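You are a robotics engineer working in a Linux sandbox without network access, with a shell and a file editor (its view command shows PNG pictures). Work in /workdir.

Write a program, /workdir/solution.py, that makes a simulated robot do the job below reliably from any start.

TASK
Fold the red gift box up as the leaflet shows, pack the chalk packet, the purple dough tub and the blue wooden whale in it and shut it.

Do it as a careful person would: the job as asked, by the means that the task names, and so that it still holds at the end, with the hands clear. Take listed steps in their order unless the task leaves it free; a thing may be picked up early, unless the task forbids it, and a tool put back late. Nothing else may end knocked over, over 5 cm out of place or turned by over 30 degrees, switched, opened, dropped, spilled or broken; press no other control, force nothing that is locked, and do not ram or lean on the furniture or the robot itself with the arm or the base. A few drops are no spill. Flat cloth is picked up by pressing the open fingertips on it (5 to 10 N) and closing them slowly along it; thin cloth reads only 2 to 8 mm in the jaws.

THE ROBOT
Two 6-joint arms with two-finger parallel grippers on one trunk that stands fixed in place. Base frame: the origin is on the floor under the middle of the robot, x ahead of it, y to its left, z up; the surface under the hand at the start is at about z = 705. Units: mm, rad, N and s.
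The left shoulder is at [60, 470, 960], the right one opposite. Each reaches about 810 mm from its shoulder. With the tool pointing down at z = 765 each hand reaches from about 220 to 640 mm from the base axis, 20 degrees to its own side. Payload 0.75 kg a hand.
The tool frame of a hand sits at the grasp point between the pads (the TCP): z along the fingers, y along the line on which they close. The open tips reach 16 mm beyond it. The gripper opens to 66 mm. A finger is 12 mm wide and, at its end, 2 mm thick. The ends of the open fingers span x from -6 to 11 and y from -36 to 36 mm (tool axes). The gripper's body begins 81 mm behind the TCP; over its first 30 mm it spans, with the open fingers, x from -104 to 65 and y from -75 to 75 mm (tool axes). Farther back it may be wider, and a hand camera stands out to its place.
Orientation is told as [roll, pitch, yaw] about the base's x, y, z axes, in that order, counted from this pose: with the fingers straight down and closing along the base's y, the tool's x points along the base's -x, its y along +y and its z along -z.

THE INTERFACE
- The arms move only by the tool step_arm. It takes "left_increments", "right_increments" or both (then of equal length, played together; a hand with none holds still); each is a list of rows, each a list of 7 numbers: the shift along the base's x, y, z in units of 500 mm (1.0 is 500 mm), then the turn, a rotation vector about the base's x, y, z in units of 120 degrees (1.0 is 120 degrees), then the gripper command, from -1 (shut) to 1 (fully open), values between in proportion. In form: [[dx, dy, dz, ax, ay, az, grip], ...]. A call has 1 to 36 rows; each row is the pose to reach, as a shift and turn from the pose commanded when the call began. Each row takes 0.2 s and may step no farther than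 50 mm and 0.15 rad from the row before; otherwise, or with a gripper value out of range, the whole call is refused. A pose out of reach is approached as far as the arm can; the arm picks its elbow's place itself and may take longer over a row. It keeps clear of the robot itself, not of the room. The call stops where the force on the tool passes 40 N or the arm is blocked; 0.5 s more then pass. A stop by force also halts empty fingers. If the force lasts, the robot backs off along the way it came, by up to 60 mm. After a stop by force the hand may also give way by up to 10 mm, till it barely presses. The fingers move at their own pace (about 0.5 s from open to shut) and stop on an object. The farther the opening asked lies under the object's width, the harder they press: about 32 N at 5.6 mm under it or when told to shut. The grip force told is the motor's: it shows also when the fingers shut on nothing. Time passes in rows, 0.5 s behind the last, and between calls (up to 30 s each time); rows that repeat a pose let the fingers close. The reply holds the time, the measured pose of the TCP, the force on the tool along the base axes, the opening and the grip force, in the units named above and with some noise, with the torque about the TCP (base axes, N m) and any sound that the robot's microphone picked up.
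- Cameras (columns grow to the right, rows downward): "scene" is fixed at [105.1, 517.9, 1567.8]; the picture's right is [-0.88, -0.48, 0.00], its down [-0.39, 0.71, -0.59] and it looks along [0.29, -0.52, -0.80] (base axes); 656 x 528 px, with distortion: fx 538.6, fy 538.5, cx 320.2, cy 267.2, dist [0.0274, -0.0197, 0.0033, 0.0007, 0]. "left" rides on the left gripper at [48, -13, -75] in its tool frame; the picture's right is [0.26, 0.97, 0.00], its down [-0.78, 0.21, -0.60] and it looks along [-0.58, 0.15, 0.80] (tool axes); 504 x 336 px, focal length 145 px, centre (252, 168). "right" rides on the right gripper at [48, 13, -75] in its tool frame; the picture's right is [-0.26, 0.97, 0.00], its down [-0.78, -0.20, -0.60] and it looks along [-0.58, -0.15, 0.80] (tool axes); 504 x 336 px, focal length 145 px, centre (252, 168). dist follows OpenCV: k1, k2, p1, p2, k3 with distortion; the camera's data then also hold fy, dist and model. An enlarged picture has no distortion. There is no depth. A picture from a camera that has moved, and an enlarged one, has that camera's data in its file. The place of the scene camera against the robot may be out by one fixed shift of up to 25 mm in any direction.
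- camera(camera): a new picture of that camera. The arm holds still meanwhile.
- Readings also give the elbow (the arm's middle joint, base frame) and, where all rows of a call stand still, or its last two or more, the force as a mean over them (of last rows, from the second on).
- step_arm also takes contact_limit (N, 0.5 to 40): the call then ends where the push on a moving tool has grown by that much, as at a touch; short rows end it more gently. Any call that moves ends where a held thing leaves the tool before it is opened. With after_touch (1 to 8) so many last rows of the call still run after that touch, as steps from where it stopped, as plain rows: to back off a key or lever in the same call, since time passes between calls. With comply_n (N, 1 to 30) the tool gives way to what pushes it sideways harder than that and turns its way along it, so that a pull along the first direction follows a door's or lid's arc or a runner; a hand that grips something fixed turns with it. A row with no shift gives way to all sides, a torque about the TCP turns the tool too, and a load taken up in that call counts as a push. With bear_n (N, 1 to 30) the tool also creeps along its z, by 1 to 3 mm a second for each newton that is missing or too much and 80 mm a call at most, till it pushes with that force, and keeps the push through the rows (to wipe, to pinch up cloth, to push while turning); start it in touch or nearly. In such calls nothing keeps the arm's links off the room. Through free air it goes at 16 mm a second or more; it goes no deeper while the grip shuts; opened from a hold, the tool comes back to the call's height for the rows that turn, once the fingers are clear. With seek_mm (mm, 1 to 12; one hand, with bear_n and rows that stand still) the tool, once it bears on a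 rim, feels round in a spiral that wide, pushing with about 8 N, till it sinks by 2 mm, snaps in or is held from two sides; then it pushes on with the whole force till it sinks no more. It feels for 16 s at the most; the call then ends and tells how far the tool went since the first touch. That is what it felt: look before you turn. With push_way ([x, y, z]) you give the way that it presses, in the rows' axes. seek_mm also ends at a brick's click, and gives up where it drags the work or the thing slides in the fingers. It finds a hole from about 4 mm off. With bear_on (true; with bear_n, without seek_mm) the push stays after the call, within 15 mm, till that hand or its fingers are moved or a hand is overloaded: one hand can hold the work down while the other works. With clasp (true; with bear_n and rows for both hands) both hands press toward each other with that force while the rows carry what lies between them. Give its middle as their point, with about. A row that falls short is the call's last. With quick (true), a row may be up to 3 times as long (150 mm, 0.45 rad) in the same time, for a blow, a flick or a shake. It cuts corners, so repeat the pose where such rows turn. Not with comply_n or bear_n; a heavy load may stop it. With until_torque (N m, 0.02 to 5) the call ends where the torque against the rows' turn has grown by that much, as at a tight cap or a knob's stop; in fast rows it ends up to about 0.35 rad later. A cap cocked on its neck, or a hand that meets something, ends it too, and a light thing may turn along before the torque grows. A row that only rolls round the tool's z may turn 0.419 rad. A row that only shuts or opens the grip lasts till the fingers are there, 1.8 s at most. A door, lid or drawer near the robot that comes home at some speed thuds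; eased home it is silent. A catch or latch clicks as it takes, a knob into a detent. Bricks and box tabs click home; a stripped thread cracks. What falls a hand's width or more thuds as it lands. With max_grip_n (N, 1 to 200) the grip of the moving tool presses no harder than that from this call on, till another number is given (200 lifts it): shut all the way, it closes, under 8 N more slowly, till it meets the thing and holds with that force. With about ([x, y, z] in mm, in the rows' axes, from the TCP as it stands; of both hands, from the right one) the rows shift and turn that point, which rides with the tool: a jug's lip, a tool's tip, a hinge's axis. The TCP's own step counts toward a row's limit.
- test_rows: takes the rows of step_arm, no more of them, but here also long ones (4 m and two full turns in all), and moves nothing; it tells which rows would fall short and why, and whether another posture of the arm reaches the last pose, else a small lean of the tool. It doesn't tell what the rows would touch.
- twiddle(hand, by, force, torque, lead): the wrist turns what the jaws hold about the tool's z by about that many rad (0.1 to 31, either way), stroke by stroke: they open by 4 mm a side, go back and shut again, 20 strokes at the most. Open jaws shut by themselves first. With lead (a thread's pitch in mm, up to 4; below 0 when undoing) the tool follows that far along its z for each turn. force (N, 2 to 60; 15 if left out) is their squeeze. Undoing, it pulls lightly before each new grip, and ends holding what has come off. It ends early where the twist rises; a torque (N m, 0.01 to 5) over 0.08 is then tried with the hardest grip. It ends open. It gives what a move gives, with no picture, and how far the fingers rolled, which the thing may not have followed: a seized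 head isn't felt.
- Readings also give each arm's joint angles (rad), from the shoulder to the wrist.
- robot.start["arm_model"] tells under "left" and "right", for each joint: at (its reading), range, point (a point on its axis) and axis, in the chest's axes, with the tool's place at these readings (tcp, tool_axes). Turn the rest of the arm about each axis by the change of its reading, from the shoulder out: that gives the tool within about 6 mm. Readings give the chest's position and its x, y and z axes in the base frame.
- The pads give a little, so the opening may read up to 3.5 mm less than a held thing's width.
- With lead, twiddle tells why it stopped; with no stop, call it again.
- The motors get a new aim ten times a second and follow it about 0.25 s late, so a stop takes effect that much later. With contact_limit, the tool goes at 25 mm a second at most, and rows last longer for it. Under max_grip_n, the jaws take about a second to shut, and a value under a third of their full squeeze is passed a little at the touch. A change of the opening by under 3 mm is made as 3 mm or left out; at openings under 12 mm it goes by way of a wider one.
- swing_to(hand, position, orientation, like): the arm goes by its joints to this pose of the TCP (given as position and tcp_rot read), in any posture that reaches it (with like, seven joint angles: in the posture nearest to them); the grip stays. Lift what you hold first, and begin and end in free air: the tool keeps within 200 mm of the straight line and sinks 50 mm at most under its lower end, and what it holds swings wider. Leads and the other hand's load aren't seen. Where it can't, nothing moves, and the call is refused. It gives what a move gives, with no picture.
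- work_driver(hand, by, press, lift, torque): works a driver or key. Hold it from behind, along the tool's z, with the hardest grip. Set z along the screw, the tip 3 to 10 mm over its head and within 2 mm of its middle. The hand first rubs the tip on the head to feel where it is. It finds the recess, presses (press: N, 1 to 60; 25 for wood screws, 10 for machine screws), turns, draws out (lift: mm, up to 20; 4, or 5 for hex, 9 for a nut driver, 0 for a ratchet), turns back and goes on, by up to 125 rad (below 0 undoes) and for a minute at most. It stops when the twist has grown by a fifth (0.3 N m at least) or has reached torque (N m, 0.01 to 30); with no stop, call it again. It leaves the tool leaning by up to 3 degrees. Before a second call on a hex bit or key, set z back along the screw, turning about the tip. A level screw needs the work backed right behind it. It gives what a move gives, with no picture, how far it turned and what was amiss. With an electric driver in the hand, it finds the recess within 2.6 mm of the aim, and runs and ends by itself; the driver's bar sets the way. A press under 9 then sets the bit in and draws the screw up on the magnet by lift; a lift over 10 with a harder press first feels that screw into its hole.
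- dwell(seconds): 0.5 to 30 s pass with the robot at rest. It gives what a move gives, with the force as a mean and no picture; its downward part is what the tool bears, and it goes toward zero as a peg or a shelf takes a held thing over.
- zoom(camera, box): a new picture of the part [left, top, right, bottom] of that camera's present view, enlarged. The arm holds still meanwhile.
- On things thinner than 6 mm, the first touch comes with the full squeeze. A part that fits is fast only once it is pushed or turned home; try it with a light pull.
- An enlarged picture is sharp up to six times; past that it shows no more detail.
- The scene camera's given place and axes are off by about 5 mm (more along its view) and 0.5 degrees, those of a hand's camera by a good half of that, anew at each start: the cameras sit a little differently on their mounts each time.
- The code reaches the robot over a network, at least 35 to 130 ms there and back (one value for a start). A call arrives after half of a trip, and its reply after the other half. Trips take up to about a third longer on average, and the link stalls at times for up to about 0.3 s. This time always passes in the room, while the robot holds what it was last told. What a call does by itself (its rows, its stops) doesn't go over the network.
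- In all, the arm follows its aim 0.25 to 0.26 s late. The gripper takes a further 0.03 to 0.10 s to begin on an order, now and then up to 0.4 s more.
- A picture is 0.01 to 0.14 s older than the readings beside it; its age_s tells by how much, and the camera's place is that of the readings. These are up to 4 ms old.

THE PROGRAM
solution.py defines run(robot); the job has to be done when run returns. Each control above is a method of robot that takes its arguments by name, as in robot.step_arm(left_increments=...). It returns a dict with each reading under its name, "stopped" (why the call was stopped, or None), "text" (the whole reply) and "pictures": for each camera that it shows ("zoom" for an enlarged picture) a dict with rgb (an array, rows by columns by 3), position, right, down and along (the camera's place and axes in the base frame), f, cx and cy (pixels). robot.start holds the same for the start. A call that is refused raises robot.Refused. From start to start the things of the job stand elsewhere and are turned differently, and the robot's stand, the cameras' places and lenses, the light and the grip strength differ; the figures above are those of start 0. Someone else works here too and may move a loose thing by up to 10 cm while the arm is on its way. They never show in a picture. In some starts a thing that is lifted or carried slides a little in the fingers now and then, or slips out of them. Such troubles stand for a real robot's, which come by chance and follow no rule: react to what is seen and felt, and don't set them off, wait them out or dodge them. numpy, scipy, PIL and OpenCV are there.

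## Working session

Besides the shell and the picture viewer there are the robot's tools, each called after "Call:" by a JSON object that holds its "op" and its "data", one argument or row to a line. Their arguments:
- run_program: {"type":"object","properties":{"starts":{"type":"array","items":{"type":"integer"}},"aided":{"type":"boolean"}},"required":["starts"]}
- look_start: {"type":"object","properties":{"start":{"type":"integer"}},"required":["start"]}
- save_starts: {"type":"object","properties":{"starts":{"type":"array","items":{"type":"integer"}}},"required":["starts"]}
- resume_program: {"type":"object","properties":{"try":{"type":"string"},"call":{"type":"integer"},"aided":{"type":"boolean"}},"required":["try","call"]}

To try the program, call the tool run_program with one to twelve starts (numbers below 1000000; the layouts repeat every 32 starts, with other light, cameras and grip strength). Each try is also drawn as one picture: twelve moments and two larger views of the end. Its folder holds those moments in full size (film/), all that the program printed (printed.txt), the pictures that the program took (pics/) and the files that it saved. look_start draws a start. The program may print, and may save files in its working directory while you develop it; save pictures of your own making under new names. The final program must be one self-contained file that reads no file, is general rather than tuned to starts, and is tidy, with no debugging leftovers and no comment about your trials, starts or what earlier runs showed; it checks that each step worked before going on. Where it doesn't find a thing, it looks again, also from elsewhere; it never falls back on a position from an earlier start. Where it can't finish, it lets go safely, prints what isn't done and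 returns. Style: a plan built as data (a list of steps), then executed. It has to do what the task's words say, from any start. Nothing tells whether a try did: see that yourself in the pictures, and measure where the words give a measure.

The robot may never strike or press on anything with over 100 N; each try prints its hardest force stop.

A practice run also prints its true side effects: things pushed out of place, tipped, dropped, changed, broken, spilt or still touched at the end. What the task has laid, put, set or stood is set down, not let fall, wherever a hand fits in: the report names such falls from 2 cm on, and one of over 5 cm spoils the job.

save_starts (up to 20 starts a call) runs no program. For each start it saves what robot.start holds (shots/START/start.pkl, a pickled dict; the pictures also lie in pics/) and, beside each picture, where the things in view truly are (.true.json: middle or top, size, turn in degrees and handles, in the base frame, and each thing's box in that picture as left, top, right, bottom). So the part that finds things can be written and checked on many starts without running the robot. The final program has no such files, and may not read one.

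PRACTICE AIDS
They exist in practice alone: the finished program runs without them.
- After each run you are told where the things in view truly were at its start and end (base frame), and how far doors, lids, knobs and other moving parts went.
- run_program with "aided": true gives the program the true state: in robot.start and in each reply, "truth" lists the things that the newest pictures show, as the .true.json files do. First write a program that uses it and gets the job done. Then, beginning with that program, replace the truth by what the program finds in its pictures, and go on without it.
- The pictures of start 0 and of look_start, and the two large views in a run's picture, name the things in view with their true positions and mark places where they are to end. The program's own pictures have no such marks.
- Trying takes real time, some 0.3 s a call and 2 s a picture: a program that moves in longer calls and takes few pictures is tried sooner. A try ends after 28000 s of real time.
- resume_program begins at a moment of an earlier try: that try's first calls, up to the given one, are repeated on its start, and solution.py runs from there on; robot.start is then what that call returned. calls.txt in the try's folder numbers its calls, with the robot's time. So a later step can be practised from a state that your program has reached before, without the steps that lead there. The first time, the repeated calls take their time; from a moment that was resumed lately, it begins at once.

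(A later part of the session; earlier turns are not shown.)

```bash
cd /workdir && ls && cat mk.sh last.sh dev.py && cat src/a_base.py src/b_arm.py
```

```text
__pycache__
dev.py
e1.py
e2.py
e3.py
e4.py
e5.py
e6.py
e7.py
e8.py
e9.py
fing.py
fit0.py
fit1.py
kin.py
last.sh
lib0.py
lib1.py
mk.sh
mont.py
off.py
old_cal.py
pics
r.py
runs
shots
solution.py
src
start0
t.py
tab.py
util.py
v
#!/bin/bash
cd /workdir; cat src/[a-x]_*.py dev.py "$@" > solution.py; python3 -m py_compile solution.py
#!/bin/bash
R=$(ls -d /workdir/runs/* | tail -1); cat $R/log.txt | sed 's/  */ /g; s/\[ /[/g; s/ \]/]/g; s/\.0,/,/g; s/\.0\]/]/g' | cut -c1-${1:-260}; echo $R; ls $R/pics/*.png | tail -${2:-16} | xargs -n1 basename | sed 's/.png//' | tr '\n' ' '
# ---- development harness
import pickle, os, sys
np.set_printoptions(precision=1,suppress=True,linewidth=200)
_LOG=[]
def log(*a):
    if not _LOG: _LOG.append(open('log.txt','w'))
    print(*a,file=_LOG[0],flush=True)
class _P(pickle.Pickler):
    def persistent_id(s,o):
        if isinstance(o,type) and o.__module__==Session.__module__: return o.__name__
        if o is DEV.get('robot',0): return 'ROBOT'
class _U(pickle.Unpickler):
    def persistent_load(s,n): return DEV['robot'] if n=='ROBOT' else globals()[n]
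DEV={'truth':{},'fresh':set(),'calls':0,'npic':0}
def _note(r):
    if r.get('truth'): DEV['fresh']=set()
    for t in r.get('truth',[]) or []:
        k=t['name'].replace('red gift box','').strip() or 'box';DEV['truth'][k]=t;DEV['fresh'].add(k)
def _call(s,name,**kw):
    r=getattr(s.robot,name)(**kw);DEV['calls']+=1;_note(r)
    if 'left_position' in r:
        s.last={k:v for k,v in r.items() if k not in('pictures','truth')}
        extra=[l for l in r['text'].split('\n') if l.split(':')[0] not in r or 'sound' in l]
        st=r['stopped'] and r['stopped'].replace('the force on the tool ','').split('(the read')[0].split('; the commanded')[0]
        if extra or (st and 'as much as' not in st): log('  call',DEV['calls'],name,st,extra)
    return r
Session.call=_call
def mark(job,tag=''):
    os.makedirs('st',exist_ok=True)
    _P(open('st/%d.pkl'%DEV['calls'],'wb')).dump((job,{k:v for k,v in DEV.items() if k!='robot'}));log('== mark',DEV['calls'],tag)
def restore(robot,f):
    DEV['robot']=robot;job,d=_U(open('/workdir/runs/'+f+'.pkl','rb')).load();DEV.update(d);_note(robot.start);return job
def begin(robot): DEV['robot']=robot;_note(robot.start)
def truebox():
    truth=DEV['truth'];b=truth['box'];c=np.array(b['centre'])
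    M={'back wall':(0,76.6),'front wall':(0,-76.6),'right side':(91.5,0),'left side':(-91.5,0)}
    F={'lid':(0,127.6),'lid flap':(0,270.7),'right lid wing':(87,199.3),'left lid wing':(-87,199.3)}
    if all(abs(truth[k]['now'])<2 for k in('lid','back wall') if k in truth): M.update(F)
    A=[(0,0)];B=[c[:2]]
    for k,v in M.items():
        if k in DEV['fresh']: A+=[v];B+=[truth[k]['pivot'][:2]]
    A=np.array(A)@[1,1j];B=np.array(B)@[1,1j]
    r=np.sum((B-B.mean())*np.conj(A-A.mean()))+5000*np.exp(1j*np.radians(b['yaw']));r/=abs(r);t=B.mean()-r*A.mean()
    return Box([t.real,t.imag,705],turn(Z,np.degrees(np.angle(r))),{k:truth[k]['now'] for k in PANELS if k in truth})
def short(k): return ''.join(w[0] for w in k.split())
def tstate():
    T=DEV['truth'];b=T['box']
    return ' '.join('%s=%.0f'%(short(k),t['now']) for k,t in sorted(T.items()) if k in PANELS and k in DEV['fresh'] and abs(t['now'])>0.9)+' @%d,%d,%d y%d t%d'%(*b['centre'],b['yaw'],b['tilt'])+('' if 'box' in DEV['fresh'] else ' STALE')
def keep(pic,extra=None):
    os.makedirs('looks',exist_ok=True)
    t=truebox() if 'box' in DEV['truth'] else None
    pickle.dump(dict(pic=pic,truth=t and t.__dict__,fresh=set(DEV['fresh']),raw=dict(DEV['truth']),extra=extra),open('looks/%03d.pkl'%DEV['calls'],'wb'))
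import math
import numpy as np
import cv2
from scipy.ndimage import map_coordinates
from scipy.optimize import least_squares
from scipy.spatial.transform import Rotation

X, Y, Z = np.eye(3)
DOWN = np.diag([-1.0, 1.0, -1.0])   # tool axes with the fingers straight down
TIP = 16.0                          # fingertips beyond the TCP
OPEN = 66.0                         # widest jaw


class Failed(Exception):
    """A step could not be done."""


# ---------------------------------------------------------------- geometry

def unit(v):
    v = np.asarray(v, float)
    return v / np.linalg.norm(v)


def rot(axis, angle):
    x, y, z = axis
    k = np.array([[0, -z, y], [z, 0, -x], [-y, x, 0]])
    return np.eye(3) + math.sin(angle) * k + (1 - math.cos(angle)) * k @ k


def turn(axis, degrees):
    return rot(axis, math.radians(degrees))


def exp_rot(v):
    angle = np.linalg.norm(v)
    return np.eye(3) if angle < 1e-12 else rot(np.asarray(v) / angle, angle)


def log_rot(r):
    return Rotation.from_matrix(r).as_rotvec()


def sind(a):
    return np.sin(np.radians(a))


def cosd(a):
    return np.cos(np.radians(a))


def heading(v):
    return math.degrees(math.atan2(v[1], v[0]))


def wrap(degrees):
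    return (degrees + 180) % 360 - 180


def tool(yaw, lean_to=0.0, lean=0.0):
    """Tool axes: turned by yaw, with the wrist leaning toward the heading lean_to."""
    return turn((-sind(lean_to), cosd(lean_to), 0), lean) @ turn(Z, yaw) @ DOWN


def project(cam, points):
    d = np.asarray(points, float) - cam['position']
    depth = np.maximum(d @ cam['along'], 1.0)
    x, y = d @ cam['right'] / depth, d @ cam['down'] / depth
    if 'dist' in cam:
        k1, k2, p1, p2, k3 = cam['dist']
        r2 = np.minimum(x * x + y * y, 2)
        g = 1 + k1 * r2 + k2 * r2 ** 2 + k3 * r2 ** 3
        x, y = (x * g + 2 * p1 * x * y + p2 * (r2 + 2 * x * x),
                y * g + p1 * (r2 + 2 * y * y) + 2 * p2 * x * y)
    return np.stack([cam['cx'] + cam['f'] * x, cam['cy'] + cam.get('fy', cam['f']) * y], -1)


# ---------------------------------------------------------------- the arms

class Arm:
    """Kinematics and friction of one arm. Its angles are: swivel, shoulder, elbow, roll, pitch, roll."""

    # Lag of each joint behind its aim (rad): constant, per load, per side, per side and load.
    FRICTION = np.array([[0, 0, 4, 0], [0, 0, 8, 5], [0, 0, 6, 5], [0, 0, 3, 0], [0, 0, 4, 0], [0, 0, 5, 0]]) / 1000
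    FRICTION_SPREAD = np.array([2, 12, 3, 4]) / 1000

    def __init__(self, start, name):
        model = start['arm_model'][name]
        shoulder, elbow, wrist = (np.array(model['point'][j]) for j in (1, 3, 5))
        self.shoulder = shoulder + np.round(start['chest position'], -1)
        self.upper, self.fore = np.linalg.norm(elbow - shoulder), np.linalg.norm(wrist - elbow)
        self.hand = np.linalg.norm(model['tcp'] - wrist)
        self.crank = model['at'][3] - math.acos(unit(elbow - shoulder) @ unit(wrist - elbow))
        self.sense = np.sign(model['axis'][0][2])
        self.limits = np.delete(model['range'], 2, 0) + np.array([0, 1, -1, 0, 0, 0])[:, None] * self.crank
        self.offsets = np.zeros(6)      # true joint angles less the read ones
        self.mount = np.zeros(6)        # shift and turn of the hand camera on its mount
        self.side = np.zeros(6)         # the way each joint last slid, -1 to 1
        self.friction = self.FRICTION.copy()
        self.lags = []

    def chain(self, q):
        """TCP, tool axes, and a point and the axis of every joint."""
        r, p, points, axes = np.eye(3), self.shoulder, [], []
        for axis, angle, length in zip((Z, Y, Y, Z, Y, Z), q, (0, self.upper, self.fore, 0, self.hand, 0)):
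            points.append(p)
            axes.append(r @ axis)
            r = r @ rot(axis, angle)
            p = p + length * r[:, 2]
        return p, r, np.array(points), np.array(axes)

    def forward(self, q):
        return self.chain(q)[:2]

    def inverse(self, p, r, near=None):
        d = p - self.hand * r[:, 2] - self.shoulder
        bend = math.acos(np.clip((d @ d - self.upper ** 2 - self.fore ** 2) / (2 * self.upper * self.fore), -1, 1))
        tilt = math.atan2(math.hypot(d[0], d[1]), d[2]) - math.atan2(self.fore * math.sin(bend),
                                                                     self.upper + self.fore * math.cos(bend))
        swivel = math.atan2(d[1], d[0])
        m = (rot(Z, swivel) @ rot(Y, tilt + bend)).T @ r
        q = np.array([swivel, tilt, bend, math.atan2(m[1, 2], m[0, 2]), math.acos(np.clip(m[2, 2], -1, 1)),
                      math.atan2(m[2, 1], -m[2, 0])])
        if near is not None:
            q += 2 * np.pi * np.round((near - q) / (2 * np.pi))
        return q

    def margin(self, poses):
        """How far (rad) a path keeps from the joint limits, full stretch and the straight wrist."""
        q, worst = None, 1.0
        for p, r, *_ in poses:
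            q = self.inverse(p, r, q)
            read = q - self.offsets
            worst = min(worst, (read - self.limits[:, 0]).min(), (self.limits[:, 1] - read).min(),
                        read[2] - 0.2, 2 * (read[4] - 0.1))
        return worst

    def robot_angles(self, q):
        s = self.sense
        return [float(v) for v in (s * q[0], q[1] - self.crank, 0, q[2] + self.crank, s * q[3], q[4], s * q[5])]

    def friction_terms(self, q, side):
        p, r, points, axes = self.chain(q)
        masses = [((points[1] + points[2]) / 2, 1), ((points[2] + points[4]) / 2, 3),
                  (p - 120 * r[:, 2] - 10 * r[:, 0], 5)]
        load = 0.0012 * sum(np.sum(axes * np.cross(c - points, -Z), 1) * (np.arange(6) <= last) for c, last in masses)
        return np.stack([np.ones(6), load, side, side * np.abs(load)], 1)

    def lag(self, q, side):
        return np.sum(self.friction_terms(q, side) * self.friction, 1)

    def learn(self, q, side, lag, slid):
        """Refit the friction to the lags seen after free moves, the latest counting most."""
        self.lags = self.lags[-59:] + [(self.friction_terms(q, side), lag, slid)]
        terms, lags, used = (np.array(v) for v in zip(*self.lags))
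        weights = used * 0.93 ** np.arange(len(lags))[::-1, None] / 0.0015 ** 2
        for j in range(6):
            f, w = terms[:, j], weights[:, j]
            self.friction[j] = self.FRICTION[j] + np.linalg.solve(
                f.T @ (f * w[:, None]) + np.diag(self.FRICTION_SPREAD ** -2),
                f.T @ (w * (lags[:, j] - f @ self.FRICTION[j])))

    def camera(self, picture, offsets=None, mount=None):
        """The picture with its camera where it truly was."""
        offsets = self.offsets if offsets is None else offsets
        mount = self.mount if mount is None else mount
        p, r = self.forward(picture['angles'])
        true_p, true_r = self.forward(picture['angles'] + offsets)
        m = true_r @ exp_rot(mount[3:]) @ r.T
        return dict(picture, position=true_p + true_r @ (r.T @ (picture['position'] - p) + mount[:3]),
                    **{k: m @ picture[k] for k in ('right', 'down', 'along')})


class Hand:
    """Moves one hand through poses (TCP, tool axes, jaw gap) given as they truly are."""

    def __init__(self, session, name):
        self.session, self.name = session, name
        self.arm = Arm(session.last, name)
        self.aim = self.read()          # the pose that the robot has been told
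        self.goal = (*self.read(), self.gap)

    def reading(self, key):
        return self.session.last[f'{self.name}_{key}']

    @property
    def gap(self):
        return self.reading('finger_gap')

    @property
    def squeeze(self):
        return self.reading('gripper_force')

    def read(self):
        return np.array(self.reading('position')), Rotation.from_euler('xyz', self.reading('tcp_rot')).as_matrix() @ DOWN

    def angles(self):
        near = np.delete(self.reading('joint angles'), 2) * [self.arm.sense, 1, 1, self.arm.sense, 1, self.arm.sense]
        return self.arm.inverse(*self.read(), near)

    def pose(self):
        return self.arm.forward(self.angles() + self.arm.offsets)

    def picture(self):
        shot = self.session.call('camera', camera=self.name)['pictures'][self.name]
        return dict(shot, angles=self.angles(), gap=self.gap)

    def swing(self, p, r):
        """Go by the joints through free air. This also makes the aim known exactly."""
        q = self.arm.inverse(p, r) - self.arm.offsets
        before = self.angles()
        self.aim = self.arm.forward(q)
        self.session.call('swing_to', hand=self.name, position=self.aim[0].tolist(), like=self.arm.robot_angles(q),
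                          orientation=Rotation.from_matrix(self.aim[1] @ DOWN).as_euler('xyz').tolist())
        self.arm.side = np.clip(self.arm.side + (self.angles() - before) / 0.001, -1, 1)
        self.goal = (*self.pose(), self.goal[2])

    def path(self, waypoints, step=30.0, swivel=0.09):
        """Poses along straight lines through the waypoints; None keeps that part of the pose."""
        (p, r, g), poses = self.goal, []
        for waypoint in waypoints:
            p2, r2, g2 = (old if new is None else new for old, new in zip((p, r, g), (*waypoint, None, None)))
            v = log_rot(r2 @ r.T)
            n = max(1, math.ceil(np.linalg.norm(p2 - p) / step), math.ceil(np.linalg.norm(v) / swivel))
            poses += [(p + (p2 - p) * t, exp_rot(v * t) @ r, g + (g2 - g) * t) for t in np.arange(1, n + 1) / n]
            p, r, g = np.asarray(p2, float), r2, g2
        return poses

    def rows(self, poses):
        """For each pose, joint aims that lead it by the friction's lag, in steps that the robot takes."""
        arm, rows = self.arm, []
        q, side, told = self.angles() + arm.offsets, arm.side, arm.inverse(*self.aim, self.angles())
        for pose in poses:
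            new = arm.inverse(*pose[:2], q)
            side = np.clip(side + (new - q) / 0.001, -1, 1)
            aim = new - arm.offsets + arm.lag(new, side)
            (p, r), (p2, r2) = arm.forward(told), arm.forward(aim)
            n = math.ceil(max(1, np.linalg.norm(p2 - p) / 45, np.linalg.norm(log_rot(r2 @ r.T)) / 0.135,
                              np.abs(aim - told).max() / 0.2))
            rows += [dict(goal=pose, angles=told + (aim - told) * k / n, side=side, slid=np.abs(new - q) > 0.004)
                     for k in range(1, n + 1)]
            q, told = new, aim
        return rows

    def play(self, poses, free=False, **options):
        """Run through the poses. Returns why the robot stopped early, or None."""
        rows = self.rows(poses)
        while rows:
            p0, r0 = self.aim
            increments = []
            for row in rows[:36]:
                p, r = self.arm.forward(row['angles'])
                v = log_rot(r @ r0.T)
                if np.linalg.norm(v) > 2.0:
                    break
                increments.append([*((p - p0) / 500).tolist(), *(v / math.radians(120)).tolist(),
                                   float(np.clip(2 * row['goal'][2] / OPEN - 1, -1, 1))])
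            last, rows, before = rows[len(increments) - 1], rows[len(increments):], self.angles()
            stopped = self.session.call('step_arm', **{f'{self.name}_increments': increments}, **options)['stopped']
            if stopped:
                self.arm.side = np.clip(self.arm.side + (self.angles() - before) / 0.001, -1, 1)
                self.goal = (*self.pose(), last['goal'][2])
                self.aim = self.arm.forward(self.angles() + self.arm.lag(self.angles(), self.arm.side)
                                            * ('measured one' not in stopped))
                return stopped
            self.aim, self.goal, self.arm.side = self.arm.forward(last['angles']), last['goal'], last['side']
            if free:
                self.arm.learn(self.angles(), last['side'], last['angles'] - self.angles(), last['slid'])
        return None

    def move(self, *waypoints, step=30.0, swivel=0.09, **options):
        return self.play(self.path(waypoints, step, swivel), **options)

    def fly(self, *waypoints, within=None):
        """Move through free air, easing in; with a tolerance, trim what error is left."""
        poses = [self.goal] + self.path(waypoints)
        (p, r, _), (p2, r2, g) = poses[-2:]
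        v = log_rot(r2 @ r.T)
        stopped = self.play(poses[1:-1] + [(p + (p2 - p) * t, exp_rot(v * t) @ r, g) for t in (0.6, 0.85, 1)], free=True)
        for _ in range(2):
            if stopped or within is None or np.linalg.norm(self.pose()[0] - p2) < within:
                break
            self.aim = self.arm.forward(self.angles() + self.arm.lag(self.angles(), self.arm.side))
            stopped = self.play([self.goal] * 2)
        return stopped

    def touch(self, depth, force=5):
        """Sink slowly by up to depth. True if the hand met something."""
        return self.move((self.goal[0] - depth * Z,), step=0.7, contact_limit=force) is not None


class Session:
    """The robot with its latest readings."""

    def __init__(self, robot):
        self.robot, self.last = robot, robot.start

    def call(self, name, **arguments):
        reply = getattr(self.robot, name)(**arguments)
        if 'left_position' in reply:
            self.last = reply
        return reply
```

```bash
cd /workdir && cat src/c_box.py src/d_see.py src/f_fold.py
```

```text
# ---------------------------------------------------------------- the box

CARD = 3.0      # thickness


def box_panels():
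    """name: (parent, a point of its crease, direction away from the crease, outline), on the flat blank.

    The origin is the middle of the floor and y points toward the lid."""
    def both(half):
        return half + [(-x, y) for x, y in half[::-1]]

    panels = {
        'floor': (None, (0, 0), (1, 0), both([(91.5, -76.6), (91.5, 76.6)])),
        'front wall': ('floor', (0, -76.6), (0, -1), both([(93.5, -127.7), (93.5, -76.6)])),
        'wall top': ('front wall', (0, -127.7), (0, -1), both([(89, -134.5), (89, -127.7)])),
        'inner wall': ('wall top', (0, -134.5), (0, -1),
                       both([(33, -185), (35, -188), (65, -188), (67, -185), (86, -185), (89, -134.5)])),
        'back wall': ('floor', (0, 76.6), (0, 1), both([(93.5, 76.6), (93.5, 127.6)])),
        'lid': ('back wall', (0, 127.6), (0, 1), both([(87.2, 127.6), (87.2, 270.7)])),
        'lid flap': ('lid', (0, 270.7), (0, 1), both([(82, 270.7), (70.5, 314)])),
    }
    for side, s in (('right', 1), ('left', -1)):
        def placed(outline, t=1):
            return [(s * x, t * y) for x, y in outline][::s * t]

        panels[f'{side} side'] = ('floor', (91.5 * s, 0), (s, 0),
                                  placed([(91.5, -73.2), (143, -73.2), (143, 73.2), (91.5, 73.2)]))
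        for end, t in (('front', -1), ('back', 1)):
            panels[f'{side} {end} ear'] = (f'{side} side', (118 * s, 73.2 * t), (0, t),
                                           placed([(95, 73.2), (141, 73.2), (141, 113.5), (131, 133), (95, 133)], t))
        panels[f'{side} lid wing'] = ('lid', (87.2 * s, 212), (s, 0),
                                      placed([(87.2, 135), (100, 142), (112, 153), (130, 182), (130, 248), (87.2, 264)]))
    return {name: (parent, np.array([*at, CARD / 2]), np.array([*out, 0.0]), np.array(outline, float))
            for name, (parent, at, out, outline) in panels.items()}


PANELS = box_panels()


def lineage(name):
    return [name] + lineage(PANELS[name][0]) if name else []


def panel_length(name):
    _, at, out, outline = PANELS[name]
    return np.sort((outline - at[:2]) @ out[:2])[-1 - 4 * (name == 'inner wall')]


class Box:
    """Where the box stands and how far each crease is bent (degrees)."""

    def __init__(self, origin, axes, bends=None):
        self.origin, self.axes = np.array(origin, float), axes
        self.bends = dict.fromkeys(PANELS, 0.0) | (bends or {})

    def frames(self):
        """For each panel, the turn and shift that take it from the flat blank to the room."""
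        frames = {None: (self.axes, self.origin)}
        for name, (parent, at, out, _) in PANELS.items():
            r, t = frames[parent]
            bend = turn((out[1], -out[0], 0), self.bends[name])
            frames[name] = (r @ bend, t + r @ (at - bend @ at))
        return frames

    def at(self, x, y, z=0.0):
        return self.origin + self.axes @ (x, y, z)

    def section(self, name, flip=1, along=0.0):
        """The plane across a crease whose parent panel lies flat."""
        _, at, out, _ = PANELS[name]
        return Section(self.at(*at[:2]) + along * self.axes @ np.cross(Z, out), self.axes @ out, self.axes[:, 2], flip)


class Section:
    """A plane across a crease: e points outward from the crease, h up from the table.

    The jaws close in this plane; roll lifts the outer finger above the inner one."""

    def __init__(self, origin, out, up, flip):
        self.origin, self.out, self.up, self.flip = origin, out, up, flip

    def point(self, e, h):
        return self.origin + e * self.out + h * self.up

    def pose(self, e, h, roll, gap, finger=-1):
        """The pose with the tip of the inner finger (-1), the outer one (1) or their middle (0) at (e, h)."""
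        across = self.out * cosd(roll) + self.up * sind(roll)
        z = self.out * sind(roll) - self.up * cosd(roll)
        y = across * self.flip
        return self.point(e, h) - finger * across * gap / 2 - TIP * z, np.stack([np.cross(y, z), y, z], 1), gap

    def local(self, p):
        return np.array([(p - self.origin) @ self.out, (p - self.origin) @ self.up])


# ---------------------------------------------------------------- seeing the fingers and the box

def profiles(image, centres, normals, reach):
    """The image sampled every quarter pixel along a short line through each centre."""
    steps = np.arange(-reach, reach + 0.01, 0.25)
    q = centres[:, None] + normals[:, None] * steps[:, None] - 0.5
    return steps, map_coordinates(image, [q[..., 1], q[..., 0]], order=1, cval=np.nan)


def step_place(values, first, width):
    """Where, in samples from first, a profile makes its step within the given width."""
    part = np.take_along_axis(values, np.clip(first[:, None] + np.arange(width + 1), 0, values.shape[1] - 1), 1)
    share = (part[:, -1:] - part) / (part[:, -1:] - part[:, :1] + 1e-6)
    return np.clip(share, -0.2, 1.2).sum(1) - 0.5


def image_normals(cam, points, tangents, outward):
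    p = project(cam, points)
    t = project(cam, points + tangents) - p
    n = np.c_[t[:, 1], -t[:, 0]] / (np.linalg.norm(t, axis=1)[:, None] + 1e-9)
    return p, n * np.sign(np.sum(n * (project(cam, points + outward) - p), 1))[:, None]


# Outline edges of an open finger (tool axes, y from its pad): from, to, outward, points.
FINGER_EDGES = [((-4.1, 0.7, 8), (-19.9, 4.9, -37), (-1, 0, 0), 14),
                ((8.7, 3.8, 13), (14.4, 14.9, -14), (0, 1, 0), 14),
                ((0, 0, 15.9), (5, 0, 15.9), (0, 0, 1), 5)]


def find_mount(arm, pictures):
    """How the hand camera sits on its mount, from where it sees its own fingers."""
    spread = np.r_[2.5, 2.5, 2.5, np.radians([0.25] * 3)]
    views = []
    for picture in pictures:
        p, r = arm.forward(picture['angles'])
        edges = [(np.linspace(a, b, n) + Y * picture['gap'] / 2, np.tile(unit(np.subtract(b, a)), (n, 1)),
                  np.tile(out, (n, 1))) for a, b, out, n in FINGER_EDGES]
        points, tangents, outward = (np.vstack([v * (1, s, 1) for v in part for s in (1, -1)]) @ r.T for part in zip(*edges))
        views.append((picture, picture['rgb'].mean(2) + 10, points + p, tangents, outward))
    x = np.zeros(6)
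    for reach in (12, 8, 6, 4, 3, 3):
        found = []
        for picture, grey, points, tangents, outward in views:
            p, n = image_normals(arm.camera(picture, np.zeros(6), x * spread), points, tangents, outward)
            steps, v = profiles(grey, p, n, reach + 1)
            rise = np.nan_to_num(np.log(v[:, 8:] / v[:, :-8]))
            k = rise.argmax(1)
            place = np.clip(np.nan_to_num(steps[k] + (step_place(v, k - 3, 14) - 3) / 4), -reach, reach)
            found.append((picture, points, p + n * place[:, None], n * (rise.max(1) > 0.15)[:, None]))

        def misfit(x):
            return np.concatenate([np.sum((project(arm.camera(picture, np.zeros(6), x * spread), points) - e) * n, 1)
                                   for picture, points, e, n in found] + [0.4 * x])

        x = least_squares(misfit, x, loss='cauchy', f_scale=max(0.4, reach / 6), max_nfev=8).x
    return x * spread


def outline_samples():
    """For each panel: points along its outline, with their tangents and outward normals."""
    samples = {}
    for name, (_, _, _, outline) in PANELS.items():
        rows = []
        for a, b in zip(outline, np.roll(outline, -1, 0)):
            length, t = np.linalg.norm(b - a), unit(b - a)
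            if length > 20:
                rows += [[*(a + s * t), 0, *t, 0, t[1], -t[0], 0] for s in np.linspace(3, length - 3, int(length / 4))]
        samples[name] = np.array(rows).reshape(-1, 3, 3).transpose(1, 0, 2)
    return samples


SAMPLES = outline_samples()
HULLS = {name: cv2.convexHull(panel[3].astype('f4'))[:, 0].astype(float) for name, panel in PANELS.items()}


def first_card(frames, eye, points):
    """How far along each ray from the eye the card is first met (1 is at the point), or infinity."""
    nearest = np.full(len(points), np.inf)
    for name, hull in HULLS.items():
        r, t = frames[name]
        start, ray = (eye - t) @ r, (points - eye) @ r
        far = (CARD / 2 - start[2]) / (ray[:, 2] + 1e-9)
        offset = (start[:2] + far[:, None] * ray[:, :2])[:, None] - hull
        edge = np.roll(hull, -1, 0) - hull
        inside = (edge[:, 0] * offset[..., 1] - edge[:, 1] * offset[..., 0] >= 0).all(1)
        nearest = np.where(inside & (far > 0), np.minimum(nearest, far), nearest)
    return nearest


def silhouette(box, cam):
    """Points of the box's outline against its surroundings: place, panel, pixel and outward normal there."""
    frames, eye, parts = box.frames(), cam['position'], []
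    for index, (name, (flat, tangents, normals)) in enumerate(SAMPLES.items()):
        r, t = frames[name]
        view = (eye - t) @ r - flat
        upper = (np.sum(view * normals, 1) > 0) != (view[:, 2] > CARD / 2)
        parts.append(((flat + CARD * upper[:, None] * Z) @ r.T + t, tangents @ r.T,
                      (normals + (2 * upper[:, None] - 1) * Z) @ r.T, np.full(len(flat), index)))
    points, tangents, outward, panel = (np.concatenate(v) for v in zip(*parts))
    aside = np.cross(points - eye, tangents)
    aside *= (np.sign(np.sum(aside * outward, 1)) / (np.linalg.norm(aside, axis=1) + 1e-9))[:, None]
    depth = (points - eye) @ cam['along']
    p, n = image_normals(cam, points, tangents, aside)
    keep = (depth > 25) & (p > 4).all(1) & (p < np.array(cam['rgb'].shape[1::-1]) - 4).all(1)
    for pixels in (1, 4):
        keep[keep] = np.isinf(first_card(frames, eye, (points + aside * (pixels * depth / cam['f'])[:, None])[keep]))
    return points[keep], panel[keep], p[keep], n[keep]


def redness(rgb):
    r, g, b = (rgb[..., c].astype('f4') for c in range(3))
    return (r - np.maximum(g, b)) / (r + g + 12)


def card_edges(cam, p, n, reach):
    """Along each normal, how far off red card gives way to something lighter; nan where it doesn't."""
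    steps, green = profiles(cam['rgb'][..., 1].astype('f4') + 6, p, n, min(40, math.ceil(reach.max())) + 5)
    red = profiles(cam['red'], p, n, steps[-1])[1]
    inner = np.fmax(red[:, :-40], red[:, 12:-28])
    rise = np.log(green[:, 24:-16] / green[:, 16:-24]) * (inner > 0.22) * (red[:, 30:-10] < 0.5 * inner)
    off = steps[20:-20] / reach[:, None]
    rise = np.nan_to_num(rise) * (np.abs(off) <= 1)
    k = (rise * (1 - 0.4 * off ** 2)).argmax(1)
    place = steps[k + 14] + step_place(green, k + 14, 12) / 4
    return np.where(rise[np.arange(len(k)), k] > 0.2, place, np.nan)


def fit_box(box, cams, pose_spread, bend_spread):
    """The box that best matches the pictures, given how far its pose (mm, degrees) and bends may be off.

    Also gives, for each loose bend, how uncertain it remains, and the share of the outline that was found."""
    names, loose = list(PANELS), list(bend_spread)
    cams = [dict(cam, red=redness(cam['rgb'])) for cam in cams]
    spread = np.r_[pose_spread, list(bend_spread.values())]
    moved_by = np.array([[hinge in lineage(name) for hinge in loose] for name in names])
    x, doubt = np.zeros(len(spread)), np.eye(len(spread))

    def state():
        v = x * spread
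        return Box(box.origin + v[:3], exp_rot(np.radians(v[3:6])) @ box.axes,
                   box.bends | {name: box.bends[name] + d for name, d in zip(loose, v[6:])})

    for slack in (1, 1, 0.7, 0.5, 0.3, 0.15, 0.08, 0.04, 0.02, 0.02):
        now, rows = state(), []
        frames = now.frames()
        for cam in cams:
            points, panel, p, n = silhouette(now, cam)
            if not len(p):
                continue
            pull = np.stack([np.sum((project(cam, points + 0.1 * axis) - p) * n, 1) * 10 for axis in (X, Y, Z)], 1)
            columns = [pull, np.radians(np.cross(points - now.origin, pull))]
            for j, name in enumerate(loose):
                (r, t), (_, at, out, _) = frames[name], PANELS[name]
                columns.append(np.radians(np.cross(points - r @ at - t, pull) @ r @ np.cross(out, Z) * moved_by[panel, j]))
            slope = np.column_stack(columns) * spread
            reach = 2 + 2.5 * np.sqrt(np.sum((slope @ doubt) * slope, 1) + slack ** 2 * np.sum(slope ** 2, 1))
            rows.append((slope, card_edges(cam, p, n, reach), reach, panel))
        if not rows:
            return box, dict(bend_spread), 0.0
        slope, off, reach, panel = (np.concatenate(v) for v in zip(*rows))
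        seen, change = np.isfinite(off), np.zeros(len(x))
        slope, off, scale = slope[seen], off[seen], np.clip(reach[seen], 0, 40) / 4
        for _ in range(4):
            weight = 0.25 / (scale ** 2 + (off - slope @ change) ** 2)
            doubt = np.linalg.inv(slope.T @ (slope * weight[:, None]) + np.eye(len(x)))
            change = doubt @ (slope.T @ (off * weight) - x)
        x += change
    return state(), dict(zip(loose, (np.sqrt(np.diag(doubt)) * spread)[6:])), np.sum(np.abs(off) < 1) / len(seen)


# ---------------------------------------------------------------- folding

TAPER = 0.093       # the pads lean apart behind their tips by this much per mm
SQUARE = -1.5       # roll at which one tip is on the card and the other just over the table
FULL_ROLL = 47.0
BEAR = dict(bear_n=13, push_way=[0, 0, -1])


def set_after(peak):
    """The bend that a crease keeps once it has been bent this far."""
    return max(0.0, 0.55 * (peak - 7.5))


def panel_edge(bend, length):
    """The outer corner of a panel's free edge, in the section across its crease."""
    return np.array([length * cosd(bend) + CARD / 2 * sind(bend), CARD / 2 * (1 - cosd(bend)) + length * sind(bend)])


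def jaw_gap(bend, roll, anchor, length):
    """The gap at which the outer finger meets the panel while the inner one stands at anchor."""
    across, up = np.array([cosd(roll), sind(roll)]), np.array([-sind(roll), cosd(roll)])
    edge, normal = panel_edge(bend, length) - (anchor, CARD), np.array([sind(bend), -cosd(bend)])
    return edge @ (across - TAPER * up) if bend < roll + 85 else (edge @ normal) / (across @ normal)


def pinch_course(bend, length, most):
    """Where the inner finger stands, and the (bend, roll) by which the outer one lifts a panel as far as it can.

    A low panel's edge sticks on the pad and rises with the roll; a steep one slides and can be shut in the jaws."""
    anchor = max(-0.45 * length, panel_edge(bend, length)[0] - TAPER * length * sind(bend) - OPEN + 4)
    edge = panel_edge(bend, length) - (anchor, CARD)
    held_at = edge @ (-sind(SQUARE), cosd(SQUARE))
    roll, course = SQUARE, [(bend, SQUARE)]
    while bend - roll < 42 and roll < (FULL_ROLL if held_at > 8 else 38) and bend < most:
        bend += 3
        edge = panel_edge(bend, length) - (anchor, CARD)
        roll = heading(edge) - math.degrees(math.asin(held_at / np.linalg.norm(edge)))
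        course.append((bend, min(roll, FULL_ROLL)))
    if bend - roll >= 42 and bend < most:
        steps = math.ceil((most - bend) / 6)
        last_roll = min(FULL_ROLL, max(roll, most - 60))
        course += list(zip(np.linspace(bend, most, steps + 1), np.linspace(min(roll, FULL_ROLL), last_roll, steps + 1)))[1:]
    return anchor, course


def pinch_poses(section, anchor, course, length, height=CARD):
    gaps = [max(CARD, jaw_gap(bend, roll, anchor, length)) for bend, roll in course]
    return [(*section.pose(anchor, height, roll, gap)[:2], max(0.0, gap - 4)) for gap, (_, roll) in zip(gaps, course)]


def ear_poses(box, name, flip, most=140):
    """One finger stands inside the corner and the other sweeps the ear round against it."""
    side, _, out, _ = PANELS[name]
    inward, ahead = -box.axes @ PANELS[side][2], box.axes @ out
    corner = box.at(PANELS[side][1][0], PANELS[name][1][1], CARD)
    anchor = np.array([18.0, -30.0])
    overhang = 50 * math.tan(math.radians(90 - box.bends[side]))
    swings = np.arange(25, 70)
    clear = anchor[0] - (OPEN + 4) * sind(swings) + 19 * cosd(swings) < -overhang - 6
    first = swings[np.argmax(clear)] if clear.any() else swings[-1]
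    tips = [anchor + OPEN * np.array([-sind(first), cosd(first)])]
    for bend in np.linspace(0, most, 15):
        radius = 26 + 6 * bend / 140
        tips.append(radius * np.array([sind(bend), cosd(bend)]) + CARD / 2 * np.array([-cosd(bend), sind(bend)]))
    poses = []
    for tip in tips:
        jaw = tip - anchor
        gap = min(OPEN, np.linalg.norm(jaw))
        section = Section(corner + anchor[0] * inward + anchor[1] * ahead, unit(jaw[0] * inward + jaw[1] * ahead),
                          box.axes[:, 2], flip)
        poses.append(section.pose(0, 0, 3.5, gap))
    return poses, section


def raised(pose, by):
    return (pose[0] + by * Z, *pose[1:])
```

```bash
cd /workdir && cat e9.py r.py off.py; cat mont.py; ls tries 2>/dev/null | tail -5; ls -d */ 
```

```text
class Job:
    def __init__(s,robot):
        s.session=Session(robot);s.left=Hand(s.session,'left');s.right=Hand(s.session,'right');s.bent={};s.lift=0
        s.scene={k:v for k,v in robot.start['pictures']['scene'].items() if k!='rgb'}
    def zoom(s,P,size=110):
        u,v=project(s.scene,P);return s.session.call('zoom',camera='scene',box=[int(b) for b in(max(0,u-size*.62),max(0,v-size/2),min(656,u+size*.62),min(528,v+size/2))])['pictures']['zoom']
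    def calibrate(s,poses):
        h=s.left;arm=h.arm;seen=[];spread=np.radians([1.5,1.5,1.5,2,2.5,2]);pics=[]
        for k,(dx,dy,z,yaw,ld,l) in enumerate(poses):
            h.fly((s.box.origin+[dx,dy,z],tool(yaw,ld,l)));pic=h.picture();keep(pic);pics.append(pic)
            if k==0: arm.mount=find_mount(arm,pics)
            b,_,q=fit_box(s.box,[arm.camera(pic)],[15,15,10,3,3,3] if k<1 else [8,8,5,2,2,2],{})
            p,r=h.pose();seen.append((pic['angles'],(p-b.origin)@b.axes,b.axes.T@r))
            def misfit(x):
                out=[x[:6]/spread];R=turn(Z,x[8]);T=np.array([x[6],x[7],705])
                for a,p,r in seen:
                    P,S=arm.forward(a+x[:6]);out+=[(T+R@p-P)/1.5,log_rot(R@r@S.T)/.006]
                return np.concatenate(out)
            r=least_squares(misfit,np.r_[arm.offsets,s.box.origin[:2],heading(s.box.axes[:,0])],loss='soft_l1');x=r.x
            arm.offsets=x[:6];s.box=Box([x[6],x[7],705],turn(Z,x[8]));h.goal=(*h.pose(),OPEN)
        log('cal',np.degrees(x[:6]),arm.mount[:3],x[6:],np.abs(r.fun[6:]).mean().round(2),tstate())
    def look(s,pose,moved=6):
        h=s.left;p=np.r_[pose[0][:2],s.box.origin[2]+125]
        a,r,_=h.goal;tip=a+TIP*r[:,2];up=exp_rot(np.cross(r[:,2],-Z)/np.sinc(math.acos(min(1,-r[2,2]))/np.pi))@r
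        if a[2]<p[2]-15 or r[2,2]>-.97: h.move((np.r_[tip[:2],max(a[2],p[2])],up,OPEN))
        h.swing(p,pose[1]);pic=h.picture();keep(pic,dict(box=s.box.__dict__,bent=dict(s.bent),off=h.arm.offsets,mount=h.arm.mount))
        prior=Box(s.box.origin,turn(Z,heading(s.box.axes[:,0])),s.box.bends)
        s.box,doubt,q=fit_box(prior,[h.arm.camera(pic)],[moved,moved,2.5,.4,.4,moved/3],s.bent)
        s.bent={k:max(2,v) for k,v in doubt.items()};T=truebox()
        log('look',DEV['calls'],'%.2f'%q,s.box.origin-T.origin,'%.1f'%np.degrees(log_rot(s.box.axes@T.axes.T))[2],*['%s=%.0f~%.0f'%(short(k),s.box.bends[k],v) for k,v in doubt.items()],'|',tstate())
        assert q>.3
        s.box.bends.update({k:T.bends[k] for k in s.bent if k in DEV['fresh']})
    def st(s,tag,sec=None):
        h=s.left;p,r=h.pose();t=p+TIP*r[:,2];y=r[:,1]*(sec.flip if sec else 1)*h.gap/2
        log(' ',tag,DEV['calls'],*(('A',sec.local(t-y),'B',sec.local(t+y)) if sec else (t,)),'g',h.gap,h.squeeze,'F',np.round(h.reading('ft_force')),tstate())
    def plant(s,pose):
        h=s.left
        h.fly(raised(pose,62),raised(pose,7),within=1.2)
        ok=h.touch(13);dz=h.pose()[0][2]-pose[0][2]
        
        if not ok or np.abs(h.pose()[0]-pose[0]).max()>2: log('  plant',ok,h.pose()[0]-pose[0])
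        return dz
    def pinch(s,name,most,length=None,along=0):
        h=s.left;L=length or panel_length(name)
        def plan(flip):
            sec=s.box.section(name,flip,along);bend=s.box.bends[name]+(s.box.bends['inner wall'] if name=='wall top' else 0)
            a,c=pinch_course(bend,L,most);return sec,a,c,[sec.pose(a,CARD,SQUARE,OPEN)]+pinch_poses(sec,a,c,L)
        flip=max((1,-1),key=lambda f:h.arm.margin(plan(f)[3]))
        s.look(plan(flip)[3][0]);sec,a,c,P=plan(flip)
        log(' pinch',name,round(a,1),np.array(c[-1]),'margin %.2f'%h.arm.margin(P))
        dz=s.plant(P[0]);P=[raised(p,dz) for p in P]
        h.play([P[0]]*2+[P[1]]*3+P[2:],max_grip_n=8,**BEAR);s.st('end',sec)
        roll=math.degrees(math.asin(flip*h.goal[1][2,1]));g=h.gap
        here=h.pose();e0,h0=sec.local(here[0]+TIP*here[1][:,2]-here[1][:,1]*flip*g/2)
        gs=np.linspace(g,OPEN,2+int((OPEN-g)/9));h.aim=h.arm.forward(h.angles()+h.arm.lag(h.angles(),h.arm.side))
        h.play([(*sec.pose(e0,h0+3,roll,v)[:2],w) for v,w in zip([*gs,OPEN],[h.goal[2],*gs])]);s.st('open',sec)
        h.move(raised(h.goal,65))
        rest=set_after(c[-1][0])
        for k in([name] if name!='wall top' else [name,'inner wall']): s.box.bends[k]=rest/(1+(name=='wall top'));s.bent[k]=10
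        return c[-1][0]
    def ear(s,name,most=140):
        h=s.left;plan=lambda f:ear_poses(s.box,name,f,most)
        flip=max((1,-1),key=lambda f:h.arm.margin(plan(f)[0]))
        s.look(plan(flip)[0][0]);P,sec=plan(flip);log(' ear',name,'margin %.2f'%h.arm.margin(P))
        dz=s.plant(P[0]);P=[raised(p,dz) for p in P]
        h.move(P[0],*P[:9],swivel=.08,max_grip_n=8,**BEAR);s.st('mid')
        h.move(*P[9:],(None,None,P[-1][2]-4),(None,),swivel=.08,**BEAR);s.st('end');s.zoom(sec.origin)
        h.move(*P[:6:-1],swivel=.12,**BEAR);s.st('back')
        h.move(raised(h.goal,70));s.box.bends[name]=set_after(most);s.bent[name]=12
def setup(robot):
    begin(robot);j=Job(robot);h=j.left
    j.right.swing(np.array([330,-350,1000.]),DOWN)
    c=DEV['truth']['box']['centre'];h.swing(np.array([c[0],c[1],900.]),DOWN)
    h.picture();j.box=truebox()
    j.calibrate([(0,0,190,0,0,0),(-30,40,130,60,90,20),(40,40,120,100,0,10),(30,-40,110,20,180,20),(0,-20,110,-50,100,30),(-40,40,100,-90,-60,10),(-30,0,80,-20,0,25)])
    mark(j,'cal');return j
def run(robot):
    j=restore(robot,'017_start21/st/47');h=j.left;D=[]
    def rec(tag): D.append((tag,h.angles(),h.arm.inverse(*h.aim,h.angles()),np.array(h.reading('ft_force')),np.array(h.reading('wrist_torque')),h.arm.side.copy(),h.arm.lag(h.angles(),h.arm.side)))
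    for name,e,roll in(('right side',-30,5),('left side',-10,5),('lid',-10,5),('front wall',-10,35)):
        sec=j.box.section(name,max((1,-1),key=lambda f:h.arm.margin([j.box.section(name,f).pose(e,3,r,20) for r in(5,roll)])))
        P=sec.pose(e,CARD,roll,20);j.look(sec.pose(e,CARD,0,20));rec('air');P=j.box.section(name,sec.flip).pose(e,CARD,roll,20)
        h.fly(raised(P,62));rec('air');h.fly(raised(P,7));rec('air')
        for d in(4,2,0,-2,-4,-6,-8,-10):
            h.play([raised(P,d)]*3);rec('%s %d'%(name,d))
            if h.reading('ft_force')[2]>22: break
        h.fly(raised(P,65));rec('air')
    pickle.dump(D,open('kp.pkl','wb'))
import pickle,glob,sys,time
for f in sorted(glob.glob('/workdir/src/[a-x]_*.py')): exec(open(f).read())
np.set_printoptions(precision=1,suppress=True,linewidth=200)
log=print
def ld(f): return pickle.load(open(f,'rb'))
def start(s): return ld(f'/workdir/shots/{s}/start.pkl')
def save(f,im): cv2.imwrite(f,np.ascontiguousarray(im[...,::-1]) if im.ndim==3 else im)
def gam(im,g=1.6): return (255*(im/255.)**(1/g)).astype('u1')
def grid(ims,cols):
    H=max(i.shape[0] for i in ims);W=max(i.shape[1] for i in ims);out=np.zeros((H*((len(ims)+cols-1)//cols),W*cols,3),'u1')
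    for k,i in enumerate(ims): out[k//cols*H:k//cols*H+i.shape[0],k%cols*W:k%cols*W+i.shape[1]]=i
    return out
def overlay(box,cam,k=2):
    im=cv2.resize(gam(cam['rgb']),None,fx=k,fy=k,interpolation=cv2.INTER_CUBIC)
    P,pan,p,n=silhouette(box,cam)
    if len(p):
        off=card_edges(dict(cam,red=redness(cam['rgb'])),p,n,np.full(len(p),3.))
        for u,o in zip(p*k,off): cv2.circle(im,tuple(int(v) for v in u),1,(0,255,0) if abs(o)<1 else (255,255,0) if o==o else (0,0,255),-1)
    return im
def tb(l): d=l['truth'];return Box(d['origin'],d['axes'],d['bends'])
import sys
from PIL import Image, ImageDraw
def mont(out,files,cols=2,scale=1.0,gain=1.0):
    ims=[Image.open(f).convert('RGB') for f in files]
    W=int(max(i.width for i in ims)*scale);H=int(max(i.height for i in ims)*scale)
    rows=(len(ims)+cols-1)//cols
    m=Image.new('RGB',(W*cols,H*rows))
    for k,(i,f) in enumerate(zip(ims,files)):
        i=i.resize((int(i.width*scale),int(i.height*scale)),Image.LANCZOS).point(lambda v:min(255,int(255*(v/255)**(1/gain))))
        ImageDraw.Draw(i).text((3,3),f.split('/')[-1],fill=(255,255,0))
        m.paste(i,((k%cols)*W,(k//cols)*H))
    m.save(out)
if __name__=='__main__':
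    mont(sys.argv[1],sys.argv[5:],int(sys.argv[2]),float(sys.argv[3]),float(sys.argv[4]))
__pycache__/
pics/
runs/
shots/
src/
start0/
v/
```

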